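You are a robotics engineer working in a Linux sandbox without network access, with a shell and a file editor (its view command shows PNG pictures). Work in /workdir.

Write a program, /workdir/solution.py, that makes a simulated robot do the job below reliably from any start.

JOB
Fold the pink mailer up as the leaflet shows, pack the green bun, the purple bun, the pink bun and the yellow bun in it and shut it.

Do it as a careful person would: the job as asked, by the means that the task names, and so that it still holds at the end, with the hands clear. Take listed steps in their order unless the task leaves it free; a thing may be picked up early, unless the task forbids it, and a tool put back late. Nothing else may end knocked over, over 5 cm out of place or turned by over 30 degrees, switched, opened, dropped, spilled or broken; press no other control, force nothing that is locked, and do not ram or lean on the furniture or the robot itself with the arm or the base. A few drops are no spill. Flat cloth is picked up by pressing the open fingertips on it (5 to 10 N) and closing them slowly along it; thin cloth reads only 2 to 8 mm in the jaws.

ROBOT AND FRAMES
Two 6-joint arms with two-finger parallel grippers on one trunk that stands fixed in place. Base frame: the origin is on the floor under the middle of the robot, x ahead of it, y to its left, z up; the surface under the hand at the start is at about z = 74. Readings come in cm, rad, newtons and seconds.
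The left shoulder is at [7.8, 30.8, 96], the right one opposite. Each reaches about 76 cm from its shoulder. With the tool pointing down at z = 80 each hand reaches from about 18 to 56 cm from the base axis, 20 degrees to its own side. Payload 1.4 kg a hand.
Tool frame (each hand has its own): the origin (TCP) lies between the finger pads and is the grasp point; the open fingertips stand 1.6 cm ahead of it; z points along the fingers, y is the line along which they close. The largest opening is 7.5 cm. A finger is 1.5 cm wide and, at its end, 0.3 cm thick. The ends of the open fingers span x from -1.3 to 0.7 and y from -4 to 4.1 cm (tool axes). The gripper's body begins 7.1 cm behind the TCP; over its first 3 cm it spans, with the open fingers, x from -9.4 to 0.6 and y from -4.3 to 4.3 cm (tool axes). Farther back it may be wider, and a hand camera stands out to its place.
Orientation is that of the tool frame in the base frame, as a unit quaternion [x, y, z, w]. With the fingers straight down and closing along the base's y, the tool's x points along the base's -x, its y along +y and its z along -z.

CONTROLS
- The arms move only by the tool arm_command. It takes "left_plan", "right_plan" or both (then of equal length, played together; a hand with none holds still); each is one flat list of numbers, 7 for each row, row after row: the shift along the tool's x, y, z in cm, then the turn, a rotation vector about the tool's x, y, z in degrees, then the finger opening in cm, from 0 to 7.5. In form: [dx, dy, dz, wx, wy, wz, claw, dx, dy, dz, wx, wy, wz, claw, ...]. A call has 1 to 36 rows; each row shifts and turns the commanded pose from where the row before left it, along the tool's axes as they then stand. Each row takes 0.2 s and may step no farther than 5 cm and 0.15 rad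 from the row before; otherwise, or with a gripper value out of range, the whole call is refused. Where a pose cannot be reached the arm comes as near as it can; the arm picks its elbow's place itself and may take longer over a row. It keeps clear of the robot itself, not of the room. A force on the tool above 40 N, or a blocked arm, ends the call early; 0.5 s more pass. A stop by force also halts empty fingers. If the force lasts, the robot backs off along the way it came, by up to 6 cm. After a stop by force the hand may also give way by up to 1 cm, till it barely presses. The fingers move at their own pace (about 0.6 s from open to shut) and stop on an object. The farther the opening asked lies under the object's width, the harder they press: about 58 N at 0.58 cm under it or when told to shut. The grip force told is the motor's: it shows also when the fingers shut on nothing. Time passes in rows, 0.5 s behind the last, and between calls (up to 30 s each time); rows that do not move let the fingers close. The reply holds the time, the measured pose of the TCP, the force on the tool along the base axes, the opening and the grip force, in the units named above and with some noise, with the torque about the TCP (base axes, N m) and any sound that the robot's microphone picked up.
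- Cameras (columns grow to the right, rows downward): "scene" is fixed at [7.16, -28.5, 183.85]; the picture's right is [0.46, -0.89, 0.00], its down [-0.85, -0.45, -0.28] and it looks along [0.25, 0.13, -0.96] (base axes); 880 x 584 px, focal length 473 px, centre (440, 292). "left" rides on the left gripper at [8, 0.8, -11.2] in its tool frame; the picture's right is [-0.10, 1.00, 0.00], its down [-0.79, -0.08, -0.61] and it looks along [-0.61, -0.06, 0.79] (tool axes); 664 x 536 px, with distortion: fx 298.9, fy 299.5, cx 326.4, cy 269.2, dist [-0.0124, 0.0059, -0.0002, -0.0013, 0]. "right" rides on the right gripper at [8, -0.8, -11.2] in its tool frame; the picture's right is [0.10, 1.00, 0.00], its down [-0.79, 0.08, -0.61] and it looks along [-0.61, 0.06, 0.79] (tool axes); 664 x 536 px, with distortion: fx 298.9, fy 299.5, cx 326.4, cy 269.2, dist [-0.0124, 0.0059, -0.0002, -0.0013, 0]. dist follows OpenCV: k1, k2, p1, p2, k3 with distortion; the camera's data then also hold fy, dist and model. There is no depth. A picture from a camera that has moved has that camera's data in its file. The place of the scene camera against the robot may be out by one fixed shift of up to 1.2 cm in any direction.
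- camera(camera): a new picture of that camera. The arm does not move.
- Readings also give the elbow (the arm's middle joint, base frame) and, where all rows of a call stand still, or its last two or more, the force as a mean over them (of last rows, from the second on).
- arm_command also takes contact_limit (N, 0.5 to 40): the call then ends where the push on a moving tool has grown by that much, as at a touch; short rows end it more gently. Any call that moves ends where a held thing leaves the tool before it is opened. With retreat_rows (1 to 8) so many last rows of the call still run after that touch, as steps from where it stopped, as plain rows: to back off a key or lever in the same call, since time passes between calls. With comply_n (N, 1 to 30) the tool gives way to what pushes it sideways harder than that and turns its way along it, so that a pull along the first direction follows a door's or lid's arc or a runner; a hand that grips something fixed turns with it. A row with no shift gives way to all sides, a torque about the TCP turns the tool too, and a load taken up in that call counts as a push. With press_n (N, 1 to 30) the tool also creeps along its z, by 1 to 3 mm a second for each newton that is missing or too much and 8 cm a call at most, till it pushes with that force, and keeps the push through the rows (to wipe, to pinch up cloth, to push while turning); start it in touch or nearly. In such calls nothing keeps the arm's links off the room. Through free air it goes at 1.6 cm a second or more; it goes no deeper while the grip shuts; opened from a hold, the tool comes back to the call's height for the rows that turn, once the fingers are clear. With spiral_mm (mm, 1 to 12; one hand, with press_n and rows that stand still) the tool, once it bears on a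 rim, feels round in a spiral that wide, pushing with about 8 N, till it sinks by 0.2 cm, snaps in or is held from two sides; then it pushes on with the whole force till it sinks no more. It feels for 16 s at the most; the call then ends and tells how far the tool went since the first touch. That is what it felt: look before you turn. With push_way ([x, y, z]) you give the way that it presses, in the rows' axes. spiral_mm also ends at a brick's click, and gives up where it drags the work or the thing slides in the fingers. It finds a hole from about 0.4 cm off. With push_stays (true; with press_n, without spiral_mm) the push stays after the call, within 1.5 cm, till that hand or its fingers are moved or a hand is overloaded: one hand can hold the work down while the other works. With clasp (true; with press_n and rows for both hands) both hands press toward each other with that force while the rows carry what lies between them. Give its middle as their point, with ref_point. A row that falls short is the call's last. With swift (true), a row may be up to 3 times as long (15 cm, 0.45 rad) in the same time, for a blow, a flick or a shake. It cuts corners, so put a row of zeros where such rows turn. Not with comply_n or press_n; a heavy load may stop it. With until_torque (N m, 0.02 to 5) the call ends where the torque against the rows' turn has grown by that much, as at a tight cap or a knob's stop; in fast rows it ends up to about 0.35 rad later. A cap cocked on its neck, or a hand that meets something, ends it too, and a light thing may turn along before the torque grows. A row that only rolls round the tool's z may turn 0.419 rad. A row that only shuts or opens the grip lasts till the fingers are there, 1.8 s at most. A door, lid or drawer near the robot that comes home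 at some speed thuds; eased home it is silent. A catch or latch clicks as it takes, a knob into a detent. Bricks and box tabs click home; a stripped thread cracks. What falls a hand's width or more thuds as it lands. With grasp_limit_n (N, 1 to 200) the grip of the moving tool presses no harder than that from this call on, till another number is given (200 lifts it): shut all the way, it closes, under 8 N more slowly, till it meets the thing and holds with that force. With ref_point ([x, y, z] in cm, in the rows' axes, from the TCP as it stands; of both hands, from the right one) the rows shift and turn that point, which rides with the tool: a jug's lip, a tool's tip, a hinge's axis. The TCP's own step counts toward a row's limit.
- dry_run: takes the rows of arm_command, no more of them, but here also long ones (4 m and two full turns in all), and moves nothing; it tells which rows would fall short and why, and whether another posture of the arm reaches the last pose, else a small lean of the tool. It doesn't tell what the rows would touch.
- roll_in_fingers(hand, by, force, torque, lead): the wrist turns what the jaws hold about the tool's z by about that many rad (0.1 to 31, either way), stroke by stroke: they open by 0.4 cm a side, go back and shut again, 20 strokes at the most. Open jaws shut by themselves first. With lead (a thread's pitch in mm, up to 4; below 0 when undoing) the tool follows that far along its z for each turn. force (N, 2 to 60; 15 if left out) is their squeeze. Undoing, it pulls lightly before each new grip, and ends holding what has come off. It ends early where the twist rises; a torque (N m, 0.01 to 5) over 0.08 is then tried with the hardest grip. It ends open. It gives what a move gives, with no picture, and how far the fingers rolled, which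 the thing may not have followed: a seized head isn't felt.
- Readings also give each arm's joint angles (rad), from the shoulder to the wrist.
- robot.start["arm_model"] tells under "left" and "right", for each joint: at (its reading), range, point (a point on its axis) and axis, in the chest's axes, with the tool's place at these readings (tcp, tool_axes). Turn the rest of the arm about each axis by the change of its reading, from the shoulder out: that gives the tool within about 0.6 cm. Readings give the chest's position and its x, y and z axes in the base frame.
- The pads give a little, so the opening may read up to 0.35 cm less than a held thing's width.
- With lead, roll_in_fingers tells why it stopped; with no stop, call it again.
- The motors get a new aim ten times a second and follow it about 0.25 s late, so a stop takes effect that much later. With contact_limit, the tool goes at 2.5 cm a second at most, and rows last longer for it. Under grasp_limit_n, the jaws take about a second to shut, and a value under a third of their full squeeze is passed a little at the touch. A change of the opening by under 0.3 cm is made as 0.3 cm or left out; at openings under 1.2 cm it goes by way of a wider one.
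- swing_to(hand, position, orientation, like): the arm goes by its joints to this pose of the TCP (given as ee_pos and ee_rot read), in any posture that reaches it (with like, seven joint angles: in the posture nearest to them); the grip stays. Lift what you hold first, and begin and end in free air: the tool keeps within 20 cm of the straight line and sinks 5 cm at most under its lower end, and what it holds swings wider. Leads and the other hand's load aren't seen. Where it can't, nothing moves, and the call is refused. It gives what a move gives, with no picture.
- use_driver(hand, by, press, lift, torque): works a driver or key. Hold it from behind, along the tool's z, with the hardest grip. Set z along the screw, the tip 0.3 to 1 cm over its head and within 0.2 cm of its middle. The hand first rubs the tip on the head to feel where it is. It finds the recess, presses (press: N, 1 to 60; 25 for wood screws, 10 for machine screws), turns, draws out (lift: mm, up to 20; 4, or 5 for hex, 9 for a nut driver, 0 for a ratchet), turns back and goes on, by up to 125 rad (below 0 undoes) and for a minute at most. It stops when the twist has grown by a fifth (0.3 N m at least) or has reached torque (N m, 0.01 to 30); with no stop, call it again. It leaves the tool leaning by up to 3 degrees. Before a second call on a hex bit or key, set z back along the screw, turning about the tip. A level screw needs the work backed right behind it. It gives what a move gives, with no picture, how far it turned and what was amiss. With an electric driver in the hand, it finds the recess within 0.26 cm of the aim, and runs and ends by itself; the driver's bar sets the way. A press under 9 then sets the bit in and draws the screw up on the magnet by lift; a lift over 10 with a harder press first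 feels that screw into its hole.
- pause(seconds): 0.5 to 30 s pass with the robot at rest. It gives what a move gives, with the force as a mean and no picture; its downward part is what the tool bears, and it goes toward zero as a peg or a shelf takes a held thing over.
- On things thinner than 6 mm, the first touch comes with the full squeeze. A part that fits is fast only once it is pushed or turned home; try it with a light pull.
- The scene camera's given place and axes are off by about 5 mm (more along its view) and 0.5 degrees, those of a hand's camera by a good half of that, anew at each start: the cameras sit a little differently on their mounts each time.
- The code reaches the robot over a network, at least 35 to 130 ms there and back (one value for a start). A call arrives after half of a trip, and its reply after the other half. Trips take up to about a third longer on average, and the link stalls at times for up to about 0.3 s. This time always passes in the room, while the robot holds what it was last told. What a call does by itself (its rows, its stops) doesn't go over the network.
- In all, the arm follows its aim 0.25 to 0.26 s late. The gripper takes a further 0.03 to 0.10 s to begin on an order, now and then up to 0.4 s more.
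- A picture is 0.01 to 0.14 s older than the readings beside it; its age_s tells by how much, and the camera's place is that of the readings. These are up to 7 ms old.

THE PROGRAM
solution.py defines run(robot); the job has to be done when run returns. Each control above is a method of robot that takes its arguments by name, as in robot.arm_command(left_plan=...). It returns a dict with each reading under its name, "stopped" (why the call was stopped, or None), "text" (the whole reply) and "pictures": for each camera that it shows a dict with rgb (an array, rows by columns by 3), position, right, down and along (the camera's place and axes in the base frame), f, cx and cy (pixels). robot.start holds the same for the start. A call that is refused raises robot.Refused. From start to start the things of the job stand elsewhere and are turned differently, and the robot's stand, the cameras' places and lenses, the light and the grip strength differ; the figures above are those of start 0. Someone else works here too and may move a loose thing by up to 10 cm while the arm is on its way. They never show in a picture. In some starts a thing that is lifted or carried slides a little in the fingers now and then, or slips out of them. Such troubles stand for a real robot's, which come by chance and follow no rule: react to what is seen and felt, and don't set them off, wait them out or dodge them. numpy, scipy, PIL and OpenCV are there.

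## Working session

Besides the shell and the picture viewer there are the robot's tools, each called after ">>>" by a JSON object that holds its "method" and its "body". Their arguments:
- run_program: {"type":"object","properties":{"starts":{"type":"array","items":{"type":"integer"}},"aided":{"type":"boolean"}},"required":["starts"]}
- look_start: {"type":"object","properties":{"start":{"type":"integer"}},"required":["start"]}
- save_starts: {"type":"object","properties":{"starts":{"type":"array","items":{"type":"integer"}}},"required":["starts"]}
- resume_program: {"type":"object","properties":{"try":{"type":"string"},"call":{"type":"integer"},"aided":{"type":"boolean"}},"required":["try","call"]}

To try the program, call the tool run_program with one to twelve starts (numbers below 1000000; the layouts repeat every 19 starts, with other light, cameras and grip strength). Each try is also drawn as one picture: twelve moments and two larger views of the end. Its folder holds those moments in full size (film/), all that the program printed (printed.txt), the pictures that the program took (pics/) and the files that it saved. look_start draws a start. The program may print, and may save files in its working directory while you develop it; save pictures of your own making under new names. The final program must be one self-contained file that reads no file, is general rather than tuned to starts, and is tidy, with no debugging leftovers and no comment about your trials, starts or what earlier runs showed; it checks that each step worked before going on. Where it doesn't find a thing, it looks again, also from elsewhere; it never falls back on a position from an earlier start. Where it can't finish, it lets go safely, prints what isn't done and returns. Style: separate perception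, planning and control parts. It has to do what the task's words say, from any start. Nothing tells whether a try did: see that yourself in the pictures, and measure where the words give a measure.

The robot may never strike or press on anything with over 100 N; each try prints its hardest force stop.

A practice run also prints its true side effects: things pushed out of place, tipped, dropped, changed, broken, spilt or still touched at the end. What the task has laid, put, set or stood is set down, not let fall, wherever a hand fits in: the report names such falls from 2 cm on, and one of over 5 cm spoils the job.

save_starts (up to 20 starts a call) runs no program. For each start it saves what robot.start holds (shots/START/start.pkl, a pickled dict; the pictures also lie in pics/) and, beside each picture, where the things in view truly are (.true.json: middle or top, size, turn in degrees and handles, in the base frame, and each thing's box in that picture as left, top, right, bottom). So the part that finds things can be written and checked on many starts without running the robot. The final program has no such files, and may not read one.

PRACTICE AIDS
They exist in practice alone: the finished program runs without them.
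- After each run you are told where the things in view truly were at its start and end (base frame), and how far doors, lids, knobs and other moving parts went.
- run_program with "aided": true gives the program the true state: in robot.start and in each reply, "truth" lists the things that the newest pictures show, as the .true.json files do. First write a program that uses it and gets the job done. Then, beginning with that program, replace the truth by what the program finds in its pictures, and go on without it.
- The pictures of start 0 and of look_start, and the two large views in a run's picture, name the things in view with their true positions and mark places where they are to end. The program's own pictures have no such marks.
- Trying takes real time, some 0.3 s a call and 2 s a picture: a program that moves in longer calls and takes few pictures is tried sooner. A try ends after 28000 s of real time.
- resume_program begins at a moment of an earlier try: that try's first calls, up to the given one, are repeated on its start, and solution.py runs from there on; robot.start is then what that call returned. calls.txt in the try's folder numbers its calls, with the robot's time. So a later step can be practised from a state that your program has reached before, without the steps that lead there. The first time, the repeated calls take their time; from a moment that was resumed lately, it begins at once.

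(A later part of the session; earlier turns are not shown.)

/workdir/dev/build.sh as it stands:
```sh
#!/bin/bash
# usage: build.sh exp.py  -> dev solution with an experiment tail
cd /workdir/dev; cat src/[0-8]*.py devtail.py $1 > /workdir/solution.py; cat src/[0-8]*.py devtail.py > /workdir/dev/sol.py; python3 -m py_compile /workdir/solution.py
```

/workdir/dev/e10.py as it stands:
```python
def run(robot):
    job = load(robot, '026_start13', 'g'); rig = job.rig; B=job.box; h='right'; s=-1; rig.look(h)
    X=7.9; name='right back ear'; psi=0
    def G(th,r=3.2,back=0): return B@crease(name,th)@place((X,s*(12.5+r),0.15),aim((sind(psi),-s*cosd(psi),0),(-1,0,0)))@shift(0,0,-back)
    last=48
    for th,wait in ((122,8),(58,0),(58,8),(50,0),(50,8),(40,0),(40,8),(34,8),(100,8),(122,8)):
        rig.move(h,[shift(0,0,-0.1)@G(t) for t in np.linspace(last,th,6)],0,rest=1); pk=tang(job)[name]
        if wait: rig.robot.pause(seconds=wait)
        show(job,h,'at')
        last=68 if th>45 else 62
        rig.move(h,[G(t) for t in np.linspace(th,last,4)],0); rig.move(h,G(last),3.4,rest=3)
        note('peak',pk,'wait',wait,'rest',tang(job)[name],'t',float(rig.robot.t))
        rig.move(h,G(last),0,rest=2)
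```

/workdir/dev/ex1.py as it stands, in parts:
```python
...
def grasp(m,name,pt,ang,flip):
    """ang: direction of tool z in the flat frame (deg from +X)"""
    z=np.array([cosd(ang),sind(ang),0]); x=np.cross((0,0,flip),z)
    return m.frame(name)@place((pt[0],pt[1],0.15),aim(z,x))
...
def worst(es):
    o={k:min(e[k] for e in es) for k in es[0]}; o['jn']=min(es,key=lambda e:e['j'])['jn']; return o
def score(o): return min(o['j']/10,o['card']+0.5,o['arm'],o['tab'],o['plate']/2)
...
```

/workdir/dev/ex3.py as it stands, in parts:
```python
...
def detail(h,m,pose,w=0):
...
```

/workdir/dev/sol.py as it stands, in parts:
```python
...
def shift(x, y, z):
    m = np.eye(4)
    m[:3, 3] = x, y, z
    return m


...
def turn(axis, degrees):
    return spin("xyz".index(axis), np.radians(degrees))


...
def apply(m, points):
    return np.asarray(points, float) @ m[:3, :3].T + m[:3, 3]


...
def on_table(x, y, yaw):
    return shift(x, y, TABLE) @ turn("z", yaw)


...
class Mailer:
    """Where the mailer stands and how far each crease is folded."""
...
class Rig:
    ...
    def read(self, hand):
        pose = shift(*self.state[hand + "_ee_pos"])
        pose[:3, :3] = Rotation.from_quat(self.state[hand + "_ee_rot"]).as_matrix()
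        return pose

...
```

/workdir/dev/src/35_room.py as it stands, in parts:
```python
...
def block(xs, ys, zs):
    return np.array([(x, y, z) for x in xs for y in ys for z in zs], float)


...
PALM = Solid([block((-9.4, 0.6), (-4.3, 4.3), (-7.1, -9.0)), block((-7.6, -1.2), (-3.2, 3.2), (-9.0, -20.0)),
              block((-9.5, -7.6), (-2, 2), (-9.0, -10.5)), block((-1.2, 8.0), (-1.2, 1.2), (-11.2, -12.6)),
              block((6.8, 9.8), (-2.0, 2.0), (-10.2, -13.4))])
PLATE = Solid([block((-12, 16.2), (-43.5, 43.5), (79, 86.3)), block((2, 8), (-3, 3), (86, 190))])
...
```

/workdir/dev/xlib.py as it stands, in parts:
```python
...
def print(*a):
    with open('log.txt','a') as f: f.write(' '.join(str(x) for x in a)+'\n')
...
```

```bash
cd /workdir; python3 - <<'E'
p='dev/src/35_room.py'; s=open(p).read()
s=s.replace("""block((-1.2, 8.0), (-1.2, 1.2), (-11.2, -12.6)),
              block((6.8, 9.8), (-2.0, 2.0), (-10.2, -13.4))])""","""block((-1.2, 8.0), (-1.2, 1.2), (-11.6, -12.6)),
              apply(shift(8.45, 0, -12) @ turn("y", -38), block((-1.2, 1.2), (-2.0, 2.0), (-1.2, 1.2)))])""")
open(p,'w').write(s)
E
dev/build.sh e10.py; cat > dev/ex4.py <<'E'
from ex3 import *
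def best2(tag,h,gen,params,top=1):
    res=[]
    for p in params:
        L=list(gen(*p)); es=[ev(h,m,pose,w) for m,pose,w in L]; o=worst(es); res.append((score(o),p,fmt(o),L,es))
    res.sort(key=lambda r:-r[0])
    for r in res[:top]:
        i=int(np.argmin([e['card'] for e in r[4]])); j=int(np.argmin([e['j'] for e in r[4]]))
        print(tag,'%.1f'%r[0],r[1],r[2],'j@%d'%j,(i,detail(h,*r[3][i])) if r[4][i]['card']<0.1 and r[0]>-5 else '')
if __name__=='__main__':
  h='right'
  poses=[(33,0,0),(37,0,0),(41,0,0),(37,8,0),(37,-8,0),(37,0,15),(37,0,-15)]
  for b in poses:
    def gen(psi,X,Y):
        for th in (70,95,120,140):
            m=Mailer(on_table(*b),{'back':th,'front':87}); yield m,grasp(m,'right back ear',(X,-Y),90+psi,1),0
    best2('E3 %s'%(b,),h,gen,itertools.product((30,35,40),(9,9.6),(15.4,16)))
  for rng in ((0,35,70,105,140),(60,100,140)):
   for b in poses:
    def gen(psi,flip,X,Y):
        for a in rng:
            m=Mailer(on_table(*b),{'back':84,'front':87,'right back ear':a}); yield m,grasp(m,'right back ear',(X,-Y),90+psi,flip),0
    best2('BE %s'%(b,),h,gen,itertools.product((35,42,49,56,63),(1,-1),(9.6,),(15.4,16)))
  for b in poses:
    def gen(psi,flip,X,Y):
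        for a in (10,40,70,105,140):
            m=Mailer(on_table(*b),{'back':84,'front':87,'right front ear':a}); yield m,grasp(m,'right front ear',(-X,-Y),90-psi,flip),0
    best2('FE %s'%(b,),h,gen,itertools.product((50,60,70,80,90,100,110),(1,-1),(9.6,),(15.4,16)))
  for b in poses:
    def gen(psi,flip,X,Y):
        for a in (0,35,70,105,135):
            m=Mailer(on_table(*b),{'back':86,'front':87,'right wing':a,'right back ear':90,'right front ear':90,'right outer':90,'right top':90,'right inner':90}); yield m,grasp(m,'right wing',(X,-Y),90+psi,flip),0
    best2('WG %s'%(b,),h,gen,itertools.product((0,15,30,45,60),(1,-1),(17.4,),(15.4,)))
E
cd dev; python3 ex4.py
```

```text
E3 (33, 0, 0) -0.5 (35, 9.6, 16) j4 -5 card 0.1 arm 6.8 tab 0.3 plate -1.0 j@3 
E3 (37, 0, 0) 0.3 (35, 9.6, 15.4) j4 8 card -0.1 arm 6.3 tab 0.3 plate 2.2 j@3 (3, ['right front ear -0.1@[-6.  2. -4.]', 'right wing 0.2@[-7.  0. -7.]'])
E3 (41, 0, 0) 0.3 (35, 9.6, 15.4) j4 19 card -0.1 arm 6.3 tab 0.3 plate 6.2 j@3 (3, ['right front ear -0.1@[-6.  2. -4.]', 'right wing 0.2@[-7.  0. -7.]'])
E3 (37, 8, 0) 0.3 (35, 9.6, 15.4) j4 4 card -0.1 arm 6.2 tab 0.3 plate 2.3 j@3 (3, ['right front ear -0.1@[-6.  2. -4.]', 'right wing 0.2@[-7.  0. -7.]'])
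E3 (37, -8, 0) 0.3 (35, 9.6, 15.4) j6 12 card -0.1 arm 6.4 tab 0.3 plate 4.0 j@3 (3, ['right front ear -0.1@[-6.  2. -4.]', 'right wing 0.2@[-7.  0. -7.]'])
E3 (37, 0, 15) -0.3 (40, 9, 15.4) j4 -3 card -0.5 arm 5.5 tab 0.8 plate 9.9 j@0 (0, ['right wing -0.5@[-6.  0. -8.]'])
E3 (37, 0, -15) -2.1 (40, 9, 15.4) j4 -21 card -0.5 arm 5.2 tab 0.8 plate -1.7 j@3 (3, ['front 0.7@[-8.  2. -3.]', 'right front ear -0.5@[-7.  2. -5.]', 'right wing -0.5@[-6.  0. -8.]'])
BE (33, 0, 0) -0.2 (35, 1, 9.6, 16) j6 14 card -0.7 arm 0.2 tab 2.8 plate 3.2 j@4 (4, ['front -0.7@[  8.   0. -12.]', 'lid -0.4@[-9.  4. -8.]', 'arm-lid 0.2', 'tuck -0.3@[-9.  4. -8.]', 'arm-tuck 0.2'])
BE (37, 0, 0) -0.3 (35, 1, 9.6, 16) j6 20 card -0.7 arm -0.3 tab 2.8 plate 7.2 j@4 (4, ['front -0.7@[  8.   0. -12.]', 'lid -0.4@[-9.  4. -8.]', 'arm-lid -0.3', 'tuck -0.3@[-9.  4. -8.]', 'arm-tuck -0.3'])
BE (41, 0, 0) -0.6 (35, 1, 9.6, 16) j6 26 card -0.7 arm -0.6 tab 2.8 plate 8.8 j@4 (4, ['front -0.7@[  8.   0. -12.]', 'lid -0.4@[-9.  4. -8.]', 'arm-lid -0.4', 'tuck -0.3@[-9.  4. -8.]', 'arm-tuck -0.6'])
BE (37, 8, 0) -0.2 (35, 1, 9.6, 16) j6 10 card -0.7 arm 0.5 tab 2.8 plate 7.2 j@4 (4, ['front -0.7@[  8.   0. -12.]', 'lid -0.4@[-9.  4. -8.]', 'arm-lid 0.5', 'tuck -0.3@[-9.  4. -8.]'])
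BE (37, -8, 0) -1.0 (35, 1, 9.6, 16) j6 15 card -0.7 arm -1.0 tab 2.8 plate 7.2 j@0 (4, ['front -0.7@[  8.   0. -12.]', 'lid -0.4@[-9.  4. -8.]', 'arm-lid -0.4', 'tuck -0.3@[-9.  4. -8.]', 'arm-tuck -1.0'])
BE (37, 0, 15) -1.3 (35, 1, 9.6, 16) j6 15 card -0.7 arm -1.3 tab 2.8 plate 8.1 j@0 (4, ['front -0.7@[  8.   0. -12.]', 'lid -0.4@[-9.  4. -8.]', 'arm-lid 0.3', 'tuck -0.3@[-9.  4. -8.]', 'arm-tuck -1.3'])
BE (37, 0, -15) -0.2 (35, 1, 9.6, 16) j6 -2 card -0.7 arm 1.6 tab 2.8 plate 3.5 j@4 (4, ['front -0.7@[  8.   0. -12.]', 'lid -0.4@[-9.  4. -8.]', 'tuck -0.3@[-9.  4. -8.]'])
BE (33, 0, 0) -0.2 (35, 1, 9.6, 16) j6 14 card -0.7 arm 0.2 tab 4.1 plate 3.0 j@2 (2, ['front -0.7@[  8.   0. -12.]', 'lid -0.4@[-9.  4. -8.]', 'arm-lid 0.2', 'tuck -0.3@[-9.  4. -8.]', 'arm-tuck 0.2'])
BE (37, 0, 0) -0.3 (35, 1, 9.6, 16) j6 20 card -0.7 arm -0.3 tab 4.1 plate 7.0 j@2 (2, ['front -0.7@[  8.   0. -12.]', 'lid -0.4@[-9.  4. -8.]', 'arm-lid -0.3', 'tuck -0.3@[-9.  4. -8.]', 'arm-tuck -0.3'])
BE (41, 0, 0) -0.6 (35, 1, 9.6, 16) j6 26 card -0.7 arm -0.6 tab 4.1 plate 9.6 j@2 (2, ['front -0.7@[  8.   0. -12.]', 'lid -0.4@[-9.  4. -8.]', 'arm-lid -0.4', 'tuck -0.3@[-9.  4. -8.]', 'arm-tuck -0.6'])
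BE (37, 8, 0) -0.2 (35, 1, 9.6, 16) j6 10 card -0.7 arm 0.5 tab 4.1 plate 7.0 j@2 (2, ['front -0.7@[  8.   0. -12.]', 'lid -0.4@[-9.  4. -8.]', 'arm-lid 0.5', 'tuck -0.3@[-9.  4. -8.]'])
BE (37, -8, 0) -1.0 (35, 1, 9.6, 16) j3 23 card -0.7 arm -1.0 tab 4.1 plate 7.0 j@0 (2, ['front -0.7@[  8.   0. -12.]', 'lid -0.4@[-9.  4. -8.]', 'arm-lid -0.4', 'tuck -0.3@[-9.  4. -8.]', 'arm-tuck -1.0'])
BE (37, 0, 15) -1.3 (35, 1, 9.6, 16) j5 37 card -0.7 arm -1.3 tab 4.1 plate 7.9 j@2 (2, ['front -0.7@[  8.   0. -12.]', 'lid -0.4@[-9.  4. -8.]', 'arm-lid 0.3', 'tuck -0.3@[-9.  4. -8.]', 'arm-tuck -1.3'])
BE (37, 0, -15) -0.2 (35, 1, 9.6, 16) j6 -2 card -0.7 arm 1.6 tab 4.1 plate 3.8 j@2 (2, ['front -0.7@[  8.   0. -12.]', 'lid -0.4@[-9.  4. -8.]', 'tuck -0.3@[-9.  4. -8.]'])
FE (33, 0, 0) -0.0 (110, 1, 9.6, 16) j6 -0 card 0.2 arm 1.9 tab 5.3 plate 0.6 j@0 
FE (37, 0, 0) 0.5 (110, 1, 9.6, 16) j6 5 card 0.2 arm 1.7 tab 5.3 plate 4.6 j@0 
FE (41, 0, 0) 0.7 (110, 1, 9.6, 16) j6 9 card 0.2 arm 1.5 tab 5.3 plate 8.6 j@0 
FE (37, 8, 0) -0.3 (100, 1, 9.6, 15.4) j6 -2 card 0.1 arm -0.3 tab 5.4 plate 5.5 j@0 
FE (37, -8, 0) 0.7 (110, 1, 9.6, 16) j6 21 card 0.2 arm 1.4 tab 5.3 plate 4.6 j@0 
FE (37, 0, 15) 0.7 (110, 1, 9.6, 16) j6 26 card 0.2 arm 1.5 tab 5.3 plate 8.1 j@0 
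FE (37, 0, -15) -1.2 (100, 1, 9.6, 16) j6 -12 card -0.1 arm -0.2 tab 5.4 plate 3.3 j@0 (3, ['lid -0.0@[-9. -2. -4.]', 'arm-tuck 0.3', 'right wing -0.1@[-9. -2. -4.]'])
WG (33, 0, 0) 0.7 (30, 1, 17.4, 15.4) j6 15 card 0.2 arm 2.5 tab 9.3 plate 3.3 j@4 
WG (37, 0, 0) 0.7 (30, 1, 17.4, 15.4) j6 23 card 0.2 arm 2.2 tab 9.3 plate 7.3 j@4 
WG (41, 0, 0) 0.8 (15, 1, 17.4, 15.4) j5 13 card 0.3 arm 3.8 tab 5.3 plate 8.0 j@0 
WG (37, 8, 0) 0.6 (30, 1, 17.4, 15.4) j4 6 card 0.2 arm 2.7 tab 9.3 plate 6.4 j@4 
WG (37, -8, 0) 0.7 (30, 1, 17.4, 15.4) j6 12 card 0.2 arm 2.4 tab 9.3 plate 7.3 j@0 
WG (37, 0, 15) 0.7 (30, 1, 17.4, 15.4) j4 9 card 0.2 arm 3.3 tab 9.3 plate 8.8 j@0 
WG (37, 0, -15) -0.4 (30, 1, 17.4, 15.4) j6 -4 card 0.2 arm 3.9 tab 9.3 plate 3.8 j@4 
```

```bash
cd /workdir; ls; ls dev dev/src; cat dev/src/00_geometry.py dev/src/10_arm.py dev/src/20_mailer.py
```

```text
__pycache__
dev
pics
runs
shots
solution.py
start0
dev:
__pycache__
build.sh
cal1.py
cal2.py
cal3.py
cal4.py
devtail.py
e1.py
e10.py
e2.py
e3.py
e4.py
e5.py
e6.py
e7.py
e8.py
e9.py
ex1.py
ex2.py
ex3.py
ex4.py
fit2_011_start10.pkl
fit2_011_start13.pkl
fit_011_start10.pkl
fit_011_start13.pkl
flat.py
kin.py
mont.py
sol.py
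src
util.py
xlib.py

dev/src:
00_geometry.py
10_arm.py
20_mailer.py
30_vision.py
35_room.py
40_control.py
60_job.py
"""Fold a roll-end mailer, pack four buns in it and shut it (cm, degrees unless said)."""
import cv2
import numpy as np
from scipy.ndimage import map_coordinates
from scipy.optimize import least_squares
from scipy.spatial import ConvexHull
from scipy.spatial.transform import Rotation

HANDS = ("left", "right")
SIDE = {"left": 1, "right": -1}
OTHER = {"left": "right", "right": "left"}
TABLE = 74.0


class Unfinished(Exception):
    """A step could not be brought about."""


# ======================================================================== geometry

def sind(a):
    return np.sin(np.radians(a))


def cosd(a):
    return np.cos(np.radians(a))


def unit(v):
    v = np.asarray(v, float)
    return v / np.linalg.norm(v)


def shift(x, y, z):
    m = np.eye(4)
    m[:3, 3] = x, y, z
    return m


def spin(axis, rad):
    """Turn about the x (0), y (1) or z (2) axis."""
    m = np.eye(4)
    j, k = (axis + 1) % 3, (axis + 2) % 3
    m[j, j] = m[k, k] = np.cos(rad)
    m[k, j] = np.sin(rad)
    m[j, k] = -m[k, j]
    return m


def turn(axis, degrees):
    return spin("xyz".index(axis), np.radians(degrees))


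def twist(x):
    """Pose from a shift and a rotation vector in degrees."""
    m = shift(*x[:3])
    m[:3, :3] = cv2.Rodrigues(np.radians(np.asarray(x[3:6], float)))[0]
    return m


def untwist(m):
    return np.r_[m[:3, 3], Rotation.from_matrix(m[:3, :3]).as_rotvec(degrees=True)]


def inverse(m):
    out = np.eye(4)
    out[:3, :3] = m[:3, :3].T
    out[:3, 3] = -m[:3, :3].T @ m[:3, 3]
    return out


def apply(m, points):
    return np.asarray(points, float) @ m[:3, :3].T + m[:3, 3]


def aim(z, x):
    """Orientation with its z along z and its x as near to x as can be."""
    z = unit(z)
    x = unit(np.asarray(x, float) - z * np.dot(x, z))
    m = np.eye(4)
    m[:3, :3] = np.stack([x, np.cross(z, x), z], 1)
    return m


def place(point, attitude, spot=(0, 0, 0)):
    """Tool pose that brings the tool's own point `spot` to `point`."""
    return shift(*point) @ attitude @ shift(*(-np.asarray(spot, float)))


def blend(a, b, s):
    m = a @ twist(np.r_[0, 0, 0, untwist(inverse(a) @ b)[3:] * s])
    m[:3, 3] = a[:3, 3] * (1 - s) + b[:3, 3] * s
    return m


def on_table(x, y, yaw):
    return shift(x, y, TABLE) @ turn("z", yaw)


def yaw_of(m):
    return np.degrees(np.arctan2(m[1, 0], m[0, 0]))


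# ======================================================================== model of the arm

JOINT_LOW = np.array([-2.583, -1.536, 0.035, -1.536, 0.035, -2.059])
JOINT_HIGH = np.array([3.019, 2.059, 3.054, 1.536, 3.107, 2.059])
WRIST_TO_TCP = (4.4, 0.0, 16.63)
TIP = 1.6


def arm_foot(hand):
    return shift(6, 30 * SIDE[hand], 96)


def arm_frames(hand, q):
    """Frames of the six joints and of the tool."""
    s = SIDE[hand]
    frames = [arm_foot(hand) @ spin(2, -s * q[0])]
    for offset, axis, angle in (((2, 0, 0), 1, q[1]), ((0, 0, 26.4), 1, q[2]), ((-6, 0, 24.5), 1, q[3]),
                                ((0, 0, 7.4), 0, s * (np.pi / 2 - q[4])), ((0, 0, 0), 2, -s * q[5])):
        frames.append(frames[-1] @ shift(*offset) @ spin(axis, angle))
    return frames + [frames[-1] @ shift(*WRIST_TO_TCP)]


def arm_joints(hand, pose):
    """Joint angles for a tool pose, or None if it is too far."""
    s = SIDE[hand]
    wrist = pose[:3, 3] - pose[:3, :3] @ WRIST_TO_TCP - arm_foot(hand)[:3, 3]
    heading = np.arctan2(wrist[1], wrist[0])
    local = spin(2, -heading)[:3, :3] @ pose[:3, :3]
    pitch = np.arctan2(local[0, 2], local[2, 2]) % (2 * np.pi)
    swing = -np.arcsin(np.clip(local[1, 2], -1, 1))
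    rest = (spin(1, pitch) @ spin(0, swing))[:3, :3].T @ local
    out = np.hypot(wrist[0], wrist[1]) - 2 - 7.4 * np.sin(pitch)
    up = wrist[2] - 7.4 * np.cos(pitch)
    upper, fore, crank = 26.4, np.hypot(6, 24.5), np.arctan2(6, 24.5)
    cosine = (out * out + up * up - upper ** 2 - fore ** 2) / (2 * upper * fore)
    if abs(cosine) > 1:
        return None
    bend = np.arccos(cosine)
    lift = np.arctan2(out, up) - np.arctan2(fore * np.sin(bend), upper + fore * np.cos(bend))
    return np.array([-s * heading, lift, bend + crank, pitch - lift - bend - crank,
                     np.pi / 2 - s * swing, -s * np.arctan2(rest[1, 0], rest[0, 0])])


def wrist_load(hand, q):
    """Torque (N m) of the hand's weight on the two tilting joints of the wrist."""
    f = arm_frames(hand, q)
    centre = apply(f[5], (0, 0, 6))
    return np.array([np.cross(centre - f[i][:3, 3], (0, 0, -0.11)) @ axis
                     for i, axis in ((3, f[3][:3, 1]), (4, -SIDE[hand] * f[4][:3, 0]))])


class Calibration:
    """Relates the pose that an arm reads to the pose that its tool and camera truly have.

    Unknowns: six joint offsets, the arm's foot (6), the camera's mount (6), the wrist's sag (2).
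    """
    MEAN = np.r_[np.zeros(18), 0.5, 0.5]
    SPREAD = np.r_[0.3, 0.6, 0.6, 4, 3, 3, 2, 1, 1, 0.3, 0.7, 0.3, 0.35, 0.35, 0.35, 0.25, 0.25, 0.25, 0.2, 0.2]

    def __init__(self, hand, mount):
        self.hand = hand
        self.nominal_mount = mount
        self.x = self.MEAN.copy()
        self.views = []
        self.fingertips = None

    def _joint_error(self, q, x):
        error = x[:6].copy()
        error[3:5] += x[18:20] * wrist_load(self.hand, q)
        return np.radians(error)

    def _foot(self, x):
        foot = arm_foot(self.hand)
        return foot @ twist(x[6:12]) @ inverse(foot)

    def mount(self, x=None):
        x = self.x if x is None else x
        return shift(*x[12:15]) @ self.nominal_mount @ twist(np.r_[0, 0, 0, x[15:18]])

    def _tool(self, q, x):
        return self._foot(x) @ arm_frames(self.hand, q + self._joint_error(q, x))[-1]

    def true(self, read):
        q = arm_joints(self.hand, read)
        return read if q is None else self._tool(q, self.x)

    def joints_for(self, pose):
        """The joint readings at which the tool truly has this pose."""
        q = arm_joints(self.hand, inverse(self._foot(self.x)) @ pose)
        return None if q is None else q - self._joint_error(q - np.radians(self.x[:6]), self.x)

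    def read_for(self, pose):
        q = self.joints_for(pose)
        return pose if q is None else arm_frames(self.hand, q)[-1]

    def add(self, read, camera, covariance):
        """Take in a camera pose found in a picture, with its covariance in the camera's axes."""
        floor = np.diag([0.04, 0.04, 0.04, 0.08, 0.08, 0.08]) ** 2
        weight = np.linalg.cholesky(np.linalg.inv(covariance + floor)).T
        self.views.append((arm_joints(self.hand, read), inverse(camera), weight))
        self.solve()

    def solve(self):
        def residual(x):
            mount = self.mount(x)
            parts = [w @ untwist(found @ self._tool(q, x) @ mount) for q, found, w in self.views]
            if self.fingertips is not None:
                tips, seen = self.fingertips
                local = apply(inverse(mount), tips)
                parts.append((local[:, :2] / local[:, 2:] - seen).ravel() / 0.003)
            return np.concatenate(parts + [(x - self.MEAN) / self.SPREAD])

        self.x = least_squares(residual, self.x, loss="soft_l1", f_scale=2.0, x_scale=self.SPREAD,
                               ftol=1e-4, max_nfev=20).x


# ======================================================================== model of the mailer
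# The mailer's frame: origin on the table under the base's middle, x toward the lid, y to the left.

CARD = 0.3
HALF_DEPTH = 5.15
HALF_LENGTH = 12.84
WALL = 6.28
HALF_OUTLINE = np.array([
    (27.05, 0), (27.05, 9.23), (26.86, 10.0), (26.42, 10.63), (25.76, 11.06), (25.01, 11.25), (21.41, 11.25),
    (21.41, 11.75), (20.74, 11.76), (18.85, 17.1), (15.9, 17.1), (14.19, 15.87), (12.77, 14.44), (11.97, 13.07),
    (11.69, 11.8), (11.44, 11.8), (11.44, 12.55), (11.23, 12.55), (11.08, 14.77), (9.64, 17.25), (5.88, 17.25),
    (5.48, 16.87), (5.47, 12.55), (5.28, 12.55), (5.3, 19.19), (4.88, 19.19), (4.88, 19.82), (4.58, 25.94),
    (1.06, 25.94), (0.85, 26.2), (-0.85, 26.2), (-1.06, 25.94), (-4.58, 25.94), (-4.88, 19.82), (-4.88, 19.19),
    (-5.3, 19.19), (-5.28, 12.55), (-5.47, 12.55), (-5.48, 16.87), (-5.88, 17.25), (-9.64, 17.25),
    (-11.08, 14.77), (-11.23, 12.55), (-11.42, 12.55), (-11.42, 1.09), (-10.95, 0.99), (-10.65, 0.76),
    (-10.43, 0.45), (-10.33, 0)])
OUTLINE = np.vstack([HALF_OUTLINE, HALF_OUTLINE[-2:0:-1] * (1, -1)])
SLOTS = [np.array([(-1.08, 11.98), (1.08, 11.98), (1.08, 12.42), (-1.08, 12.42)]) * (1, s) for s in (1, -1)]


class FlatBlank:
    """Signed distance (below 0 inside) to the outline of the flat blank."""
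    DOTS, ORIGIN = 20, np.array([30.0, 40.0])

    def __init__(self):
        solid = np.zeros((80 * self.DOTS, 80 * self.DOTS), np.uint8)
        for polygon, value in [(OUTLINE, 1)] + [(slot, 0) for slot in SLOTS]:
            corners = np.round((polygon + self.ORIGIN)[:, ::-1] * self.DOTS * 16).astype(np.int32)
            cv2.fillPoly(solid, [corners], value, shift=4)
        inside, outside = (cv2.distanceTransform(m, cv2.DIST_L2, cv2.DIST_MASK_PRECISE) for m in (solid, 1 - solid))
        self.field = np.where(solid, 1 - inside, outside) / self.DOTS

    def distance(self, points):
        cells = (np.asarray(points)[..., :2] + self.ORIGIN) * self.DOTS
        return map_coordinates(self.field, [cells[..., 0], cells[..., 1]], order=1, mode="nearest")


BLANK = FlatBlank()


def _panels():
    """Each panel's outline, and its hinge: parent, the way it lies out when flat, how far out its crease is."""
    def whole(half):
        return np.vstack([half, np.array(half)[::-1] * (1, -1)])

    rim = HALF_OUTLINE
    shapes = {"base": whole([(5.15, HALF_LENGTH), (-5.15, HALF_LENGTH)]),
              "front": whole([(-5.15, 12.5), (-11.42, 12.5), *rim[-5:-1]]),
              "back": whole([(11.43, 12.5), (5.15, 12.5)]),
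              "lid": whole([(21.41, 11.7), (11.43, 11.7)]),
              "tuck": whole(rim[1:7])}
    hinges = {"front": ("base", (-1, 0), HALF_DEPTH), "back": ("base", (1, 0), HALF_DEPTH),
              "lid": ("back", (1, 0), 11.43), "tuck": ("lid", (1, 0), 21.41)}
    for side, s in SIDE.items():
        for name, parent, far, shape in (
                ("front ear", "front", 12.5, rim[17:23] * (-1, 1)), ("back ear", "back", 12.5, rim[17:23]),
                ("wing", "lid", 11.7, rim[8:15]),
                ("outer", "base", HALF_LENGTH, [(5.3, HALF_LENGTH), (5.3, 19.14), (-5.3, 19.14), (-5.3, HALF_LENGTH)]),
                ("top", side + " outer", 19.14, [(4.88, 19.14), (4.88, 19.8), (-4.88, 19.8), (-4.88, 19.14)]),
                ("inner", side + " top", 19.8, rim[26:34])):
            shapes[side + " " + name] = np.array(shape) * (1, s)
            hinges[side + " " + name] = (parent, (0, s), far)
    return shapes, hinges


SHAPES, HINGES = _panels()


def along_rim(polygon, spacing):
    """Evenly spread points on a polygon's sides, with the direction of the side at each."""
    points, ways = [], []
    for a, b in zip(polygon, np.roll(polygon, -1, axis=0)):
        count = max(1, int(round(np.linalg.norm(b - a) / spacing)))
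        points += [a + (b - a) * (i + 0.5) / count for i in range(count)]
        ways += [unit(b - a)] * count
    return np.array(points), np.array(ways)


def _dots(polygon):
    low, high = polygon.min(0), polygon.max(0)
    grid = [(x, y) for x in np.arange(low[0] + 0.6, high[0], 1.2) for y in np.arange(low[1] + 0.6, high[1], 1.2)
            if cv2.pointPolygonTest(polygon.astype(np.float32), (x, y), False) > 0]
    flat = np.vstack([polygon, along_rim(polygon, 0.7)[0], np.reshape(grid, (-1, 2))])
    return np.c_[flat, np.full(len(flat), CARD / 2)]


DOTS = {name: _dots(polygon) for name, polygon in SHAPES.items()}


def crease(name, angle):
    """How a panel is moved against its parent when it is folded by this angle."""
    _, (x, y), far = HINGES[name]
    centre = np.array([x * far, y * far, CARD / 2])
    m = spin(0, np.radians(y * angle)) if y else spin(1, np.radians(-x * angle))
    m[:3, 3] = centre - m[:3, :3] @ centre
    return m


class Mailer:
    """Where the mailer stands and how far each crease is folded."""

    def __init__(self, pose, angles=None):
        self.pose = pose
        self.angles = dict(dict.fromkeys(HINGES, 0.0), **(angles or {}))
        self._frames = {"base": pose}

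    def folded(self, changes):
        return Mailer(self.pose, dict(self.angles, **changes))

    def moved(self, pose):
        return Mailer(pose, self.angles)

    def frame(self, name):
        """Takes a panel's points from the flat blank to the base frame."""
        if name not in self._frames:
            self._frames[name] = self.frame(HINGES[name][0]) @ crease(name, self.angles[name])
        return self._frames[name]

    def dots(self, without=()):
        """Points all over the card."""
        return np.vstack([apply(self.frame(name), DOTS[name]) for name in SHAPES if name not in without])
```

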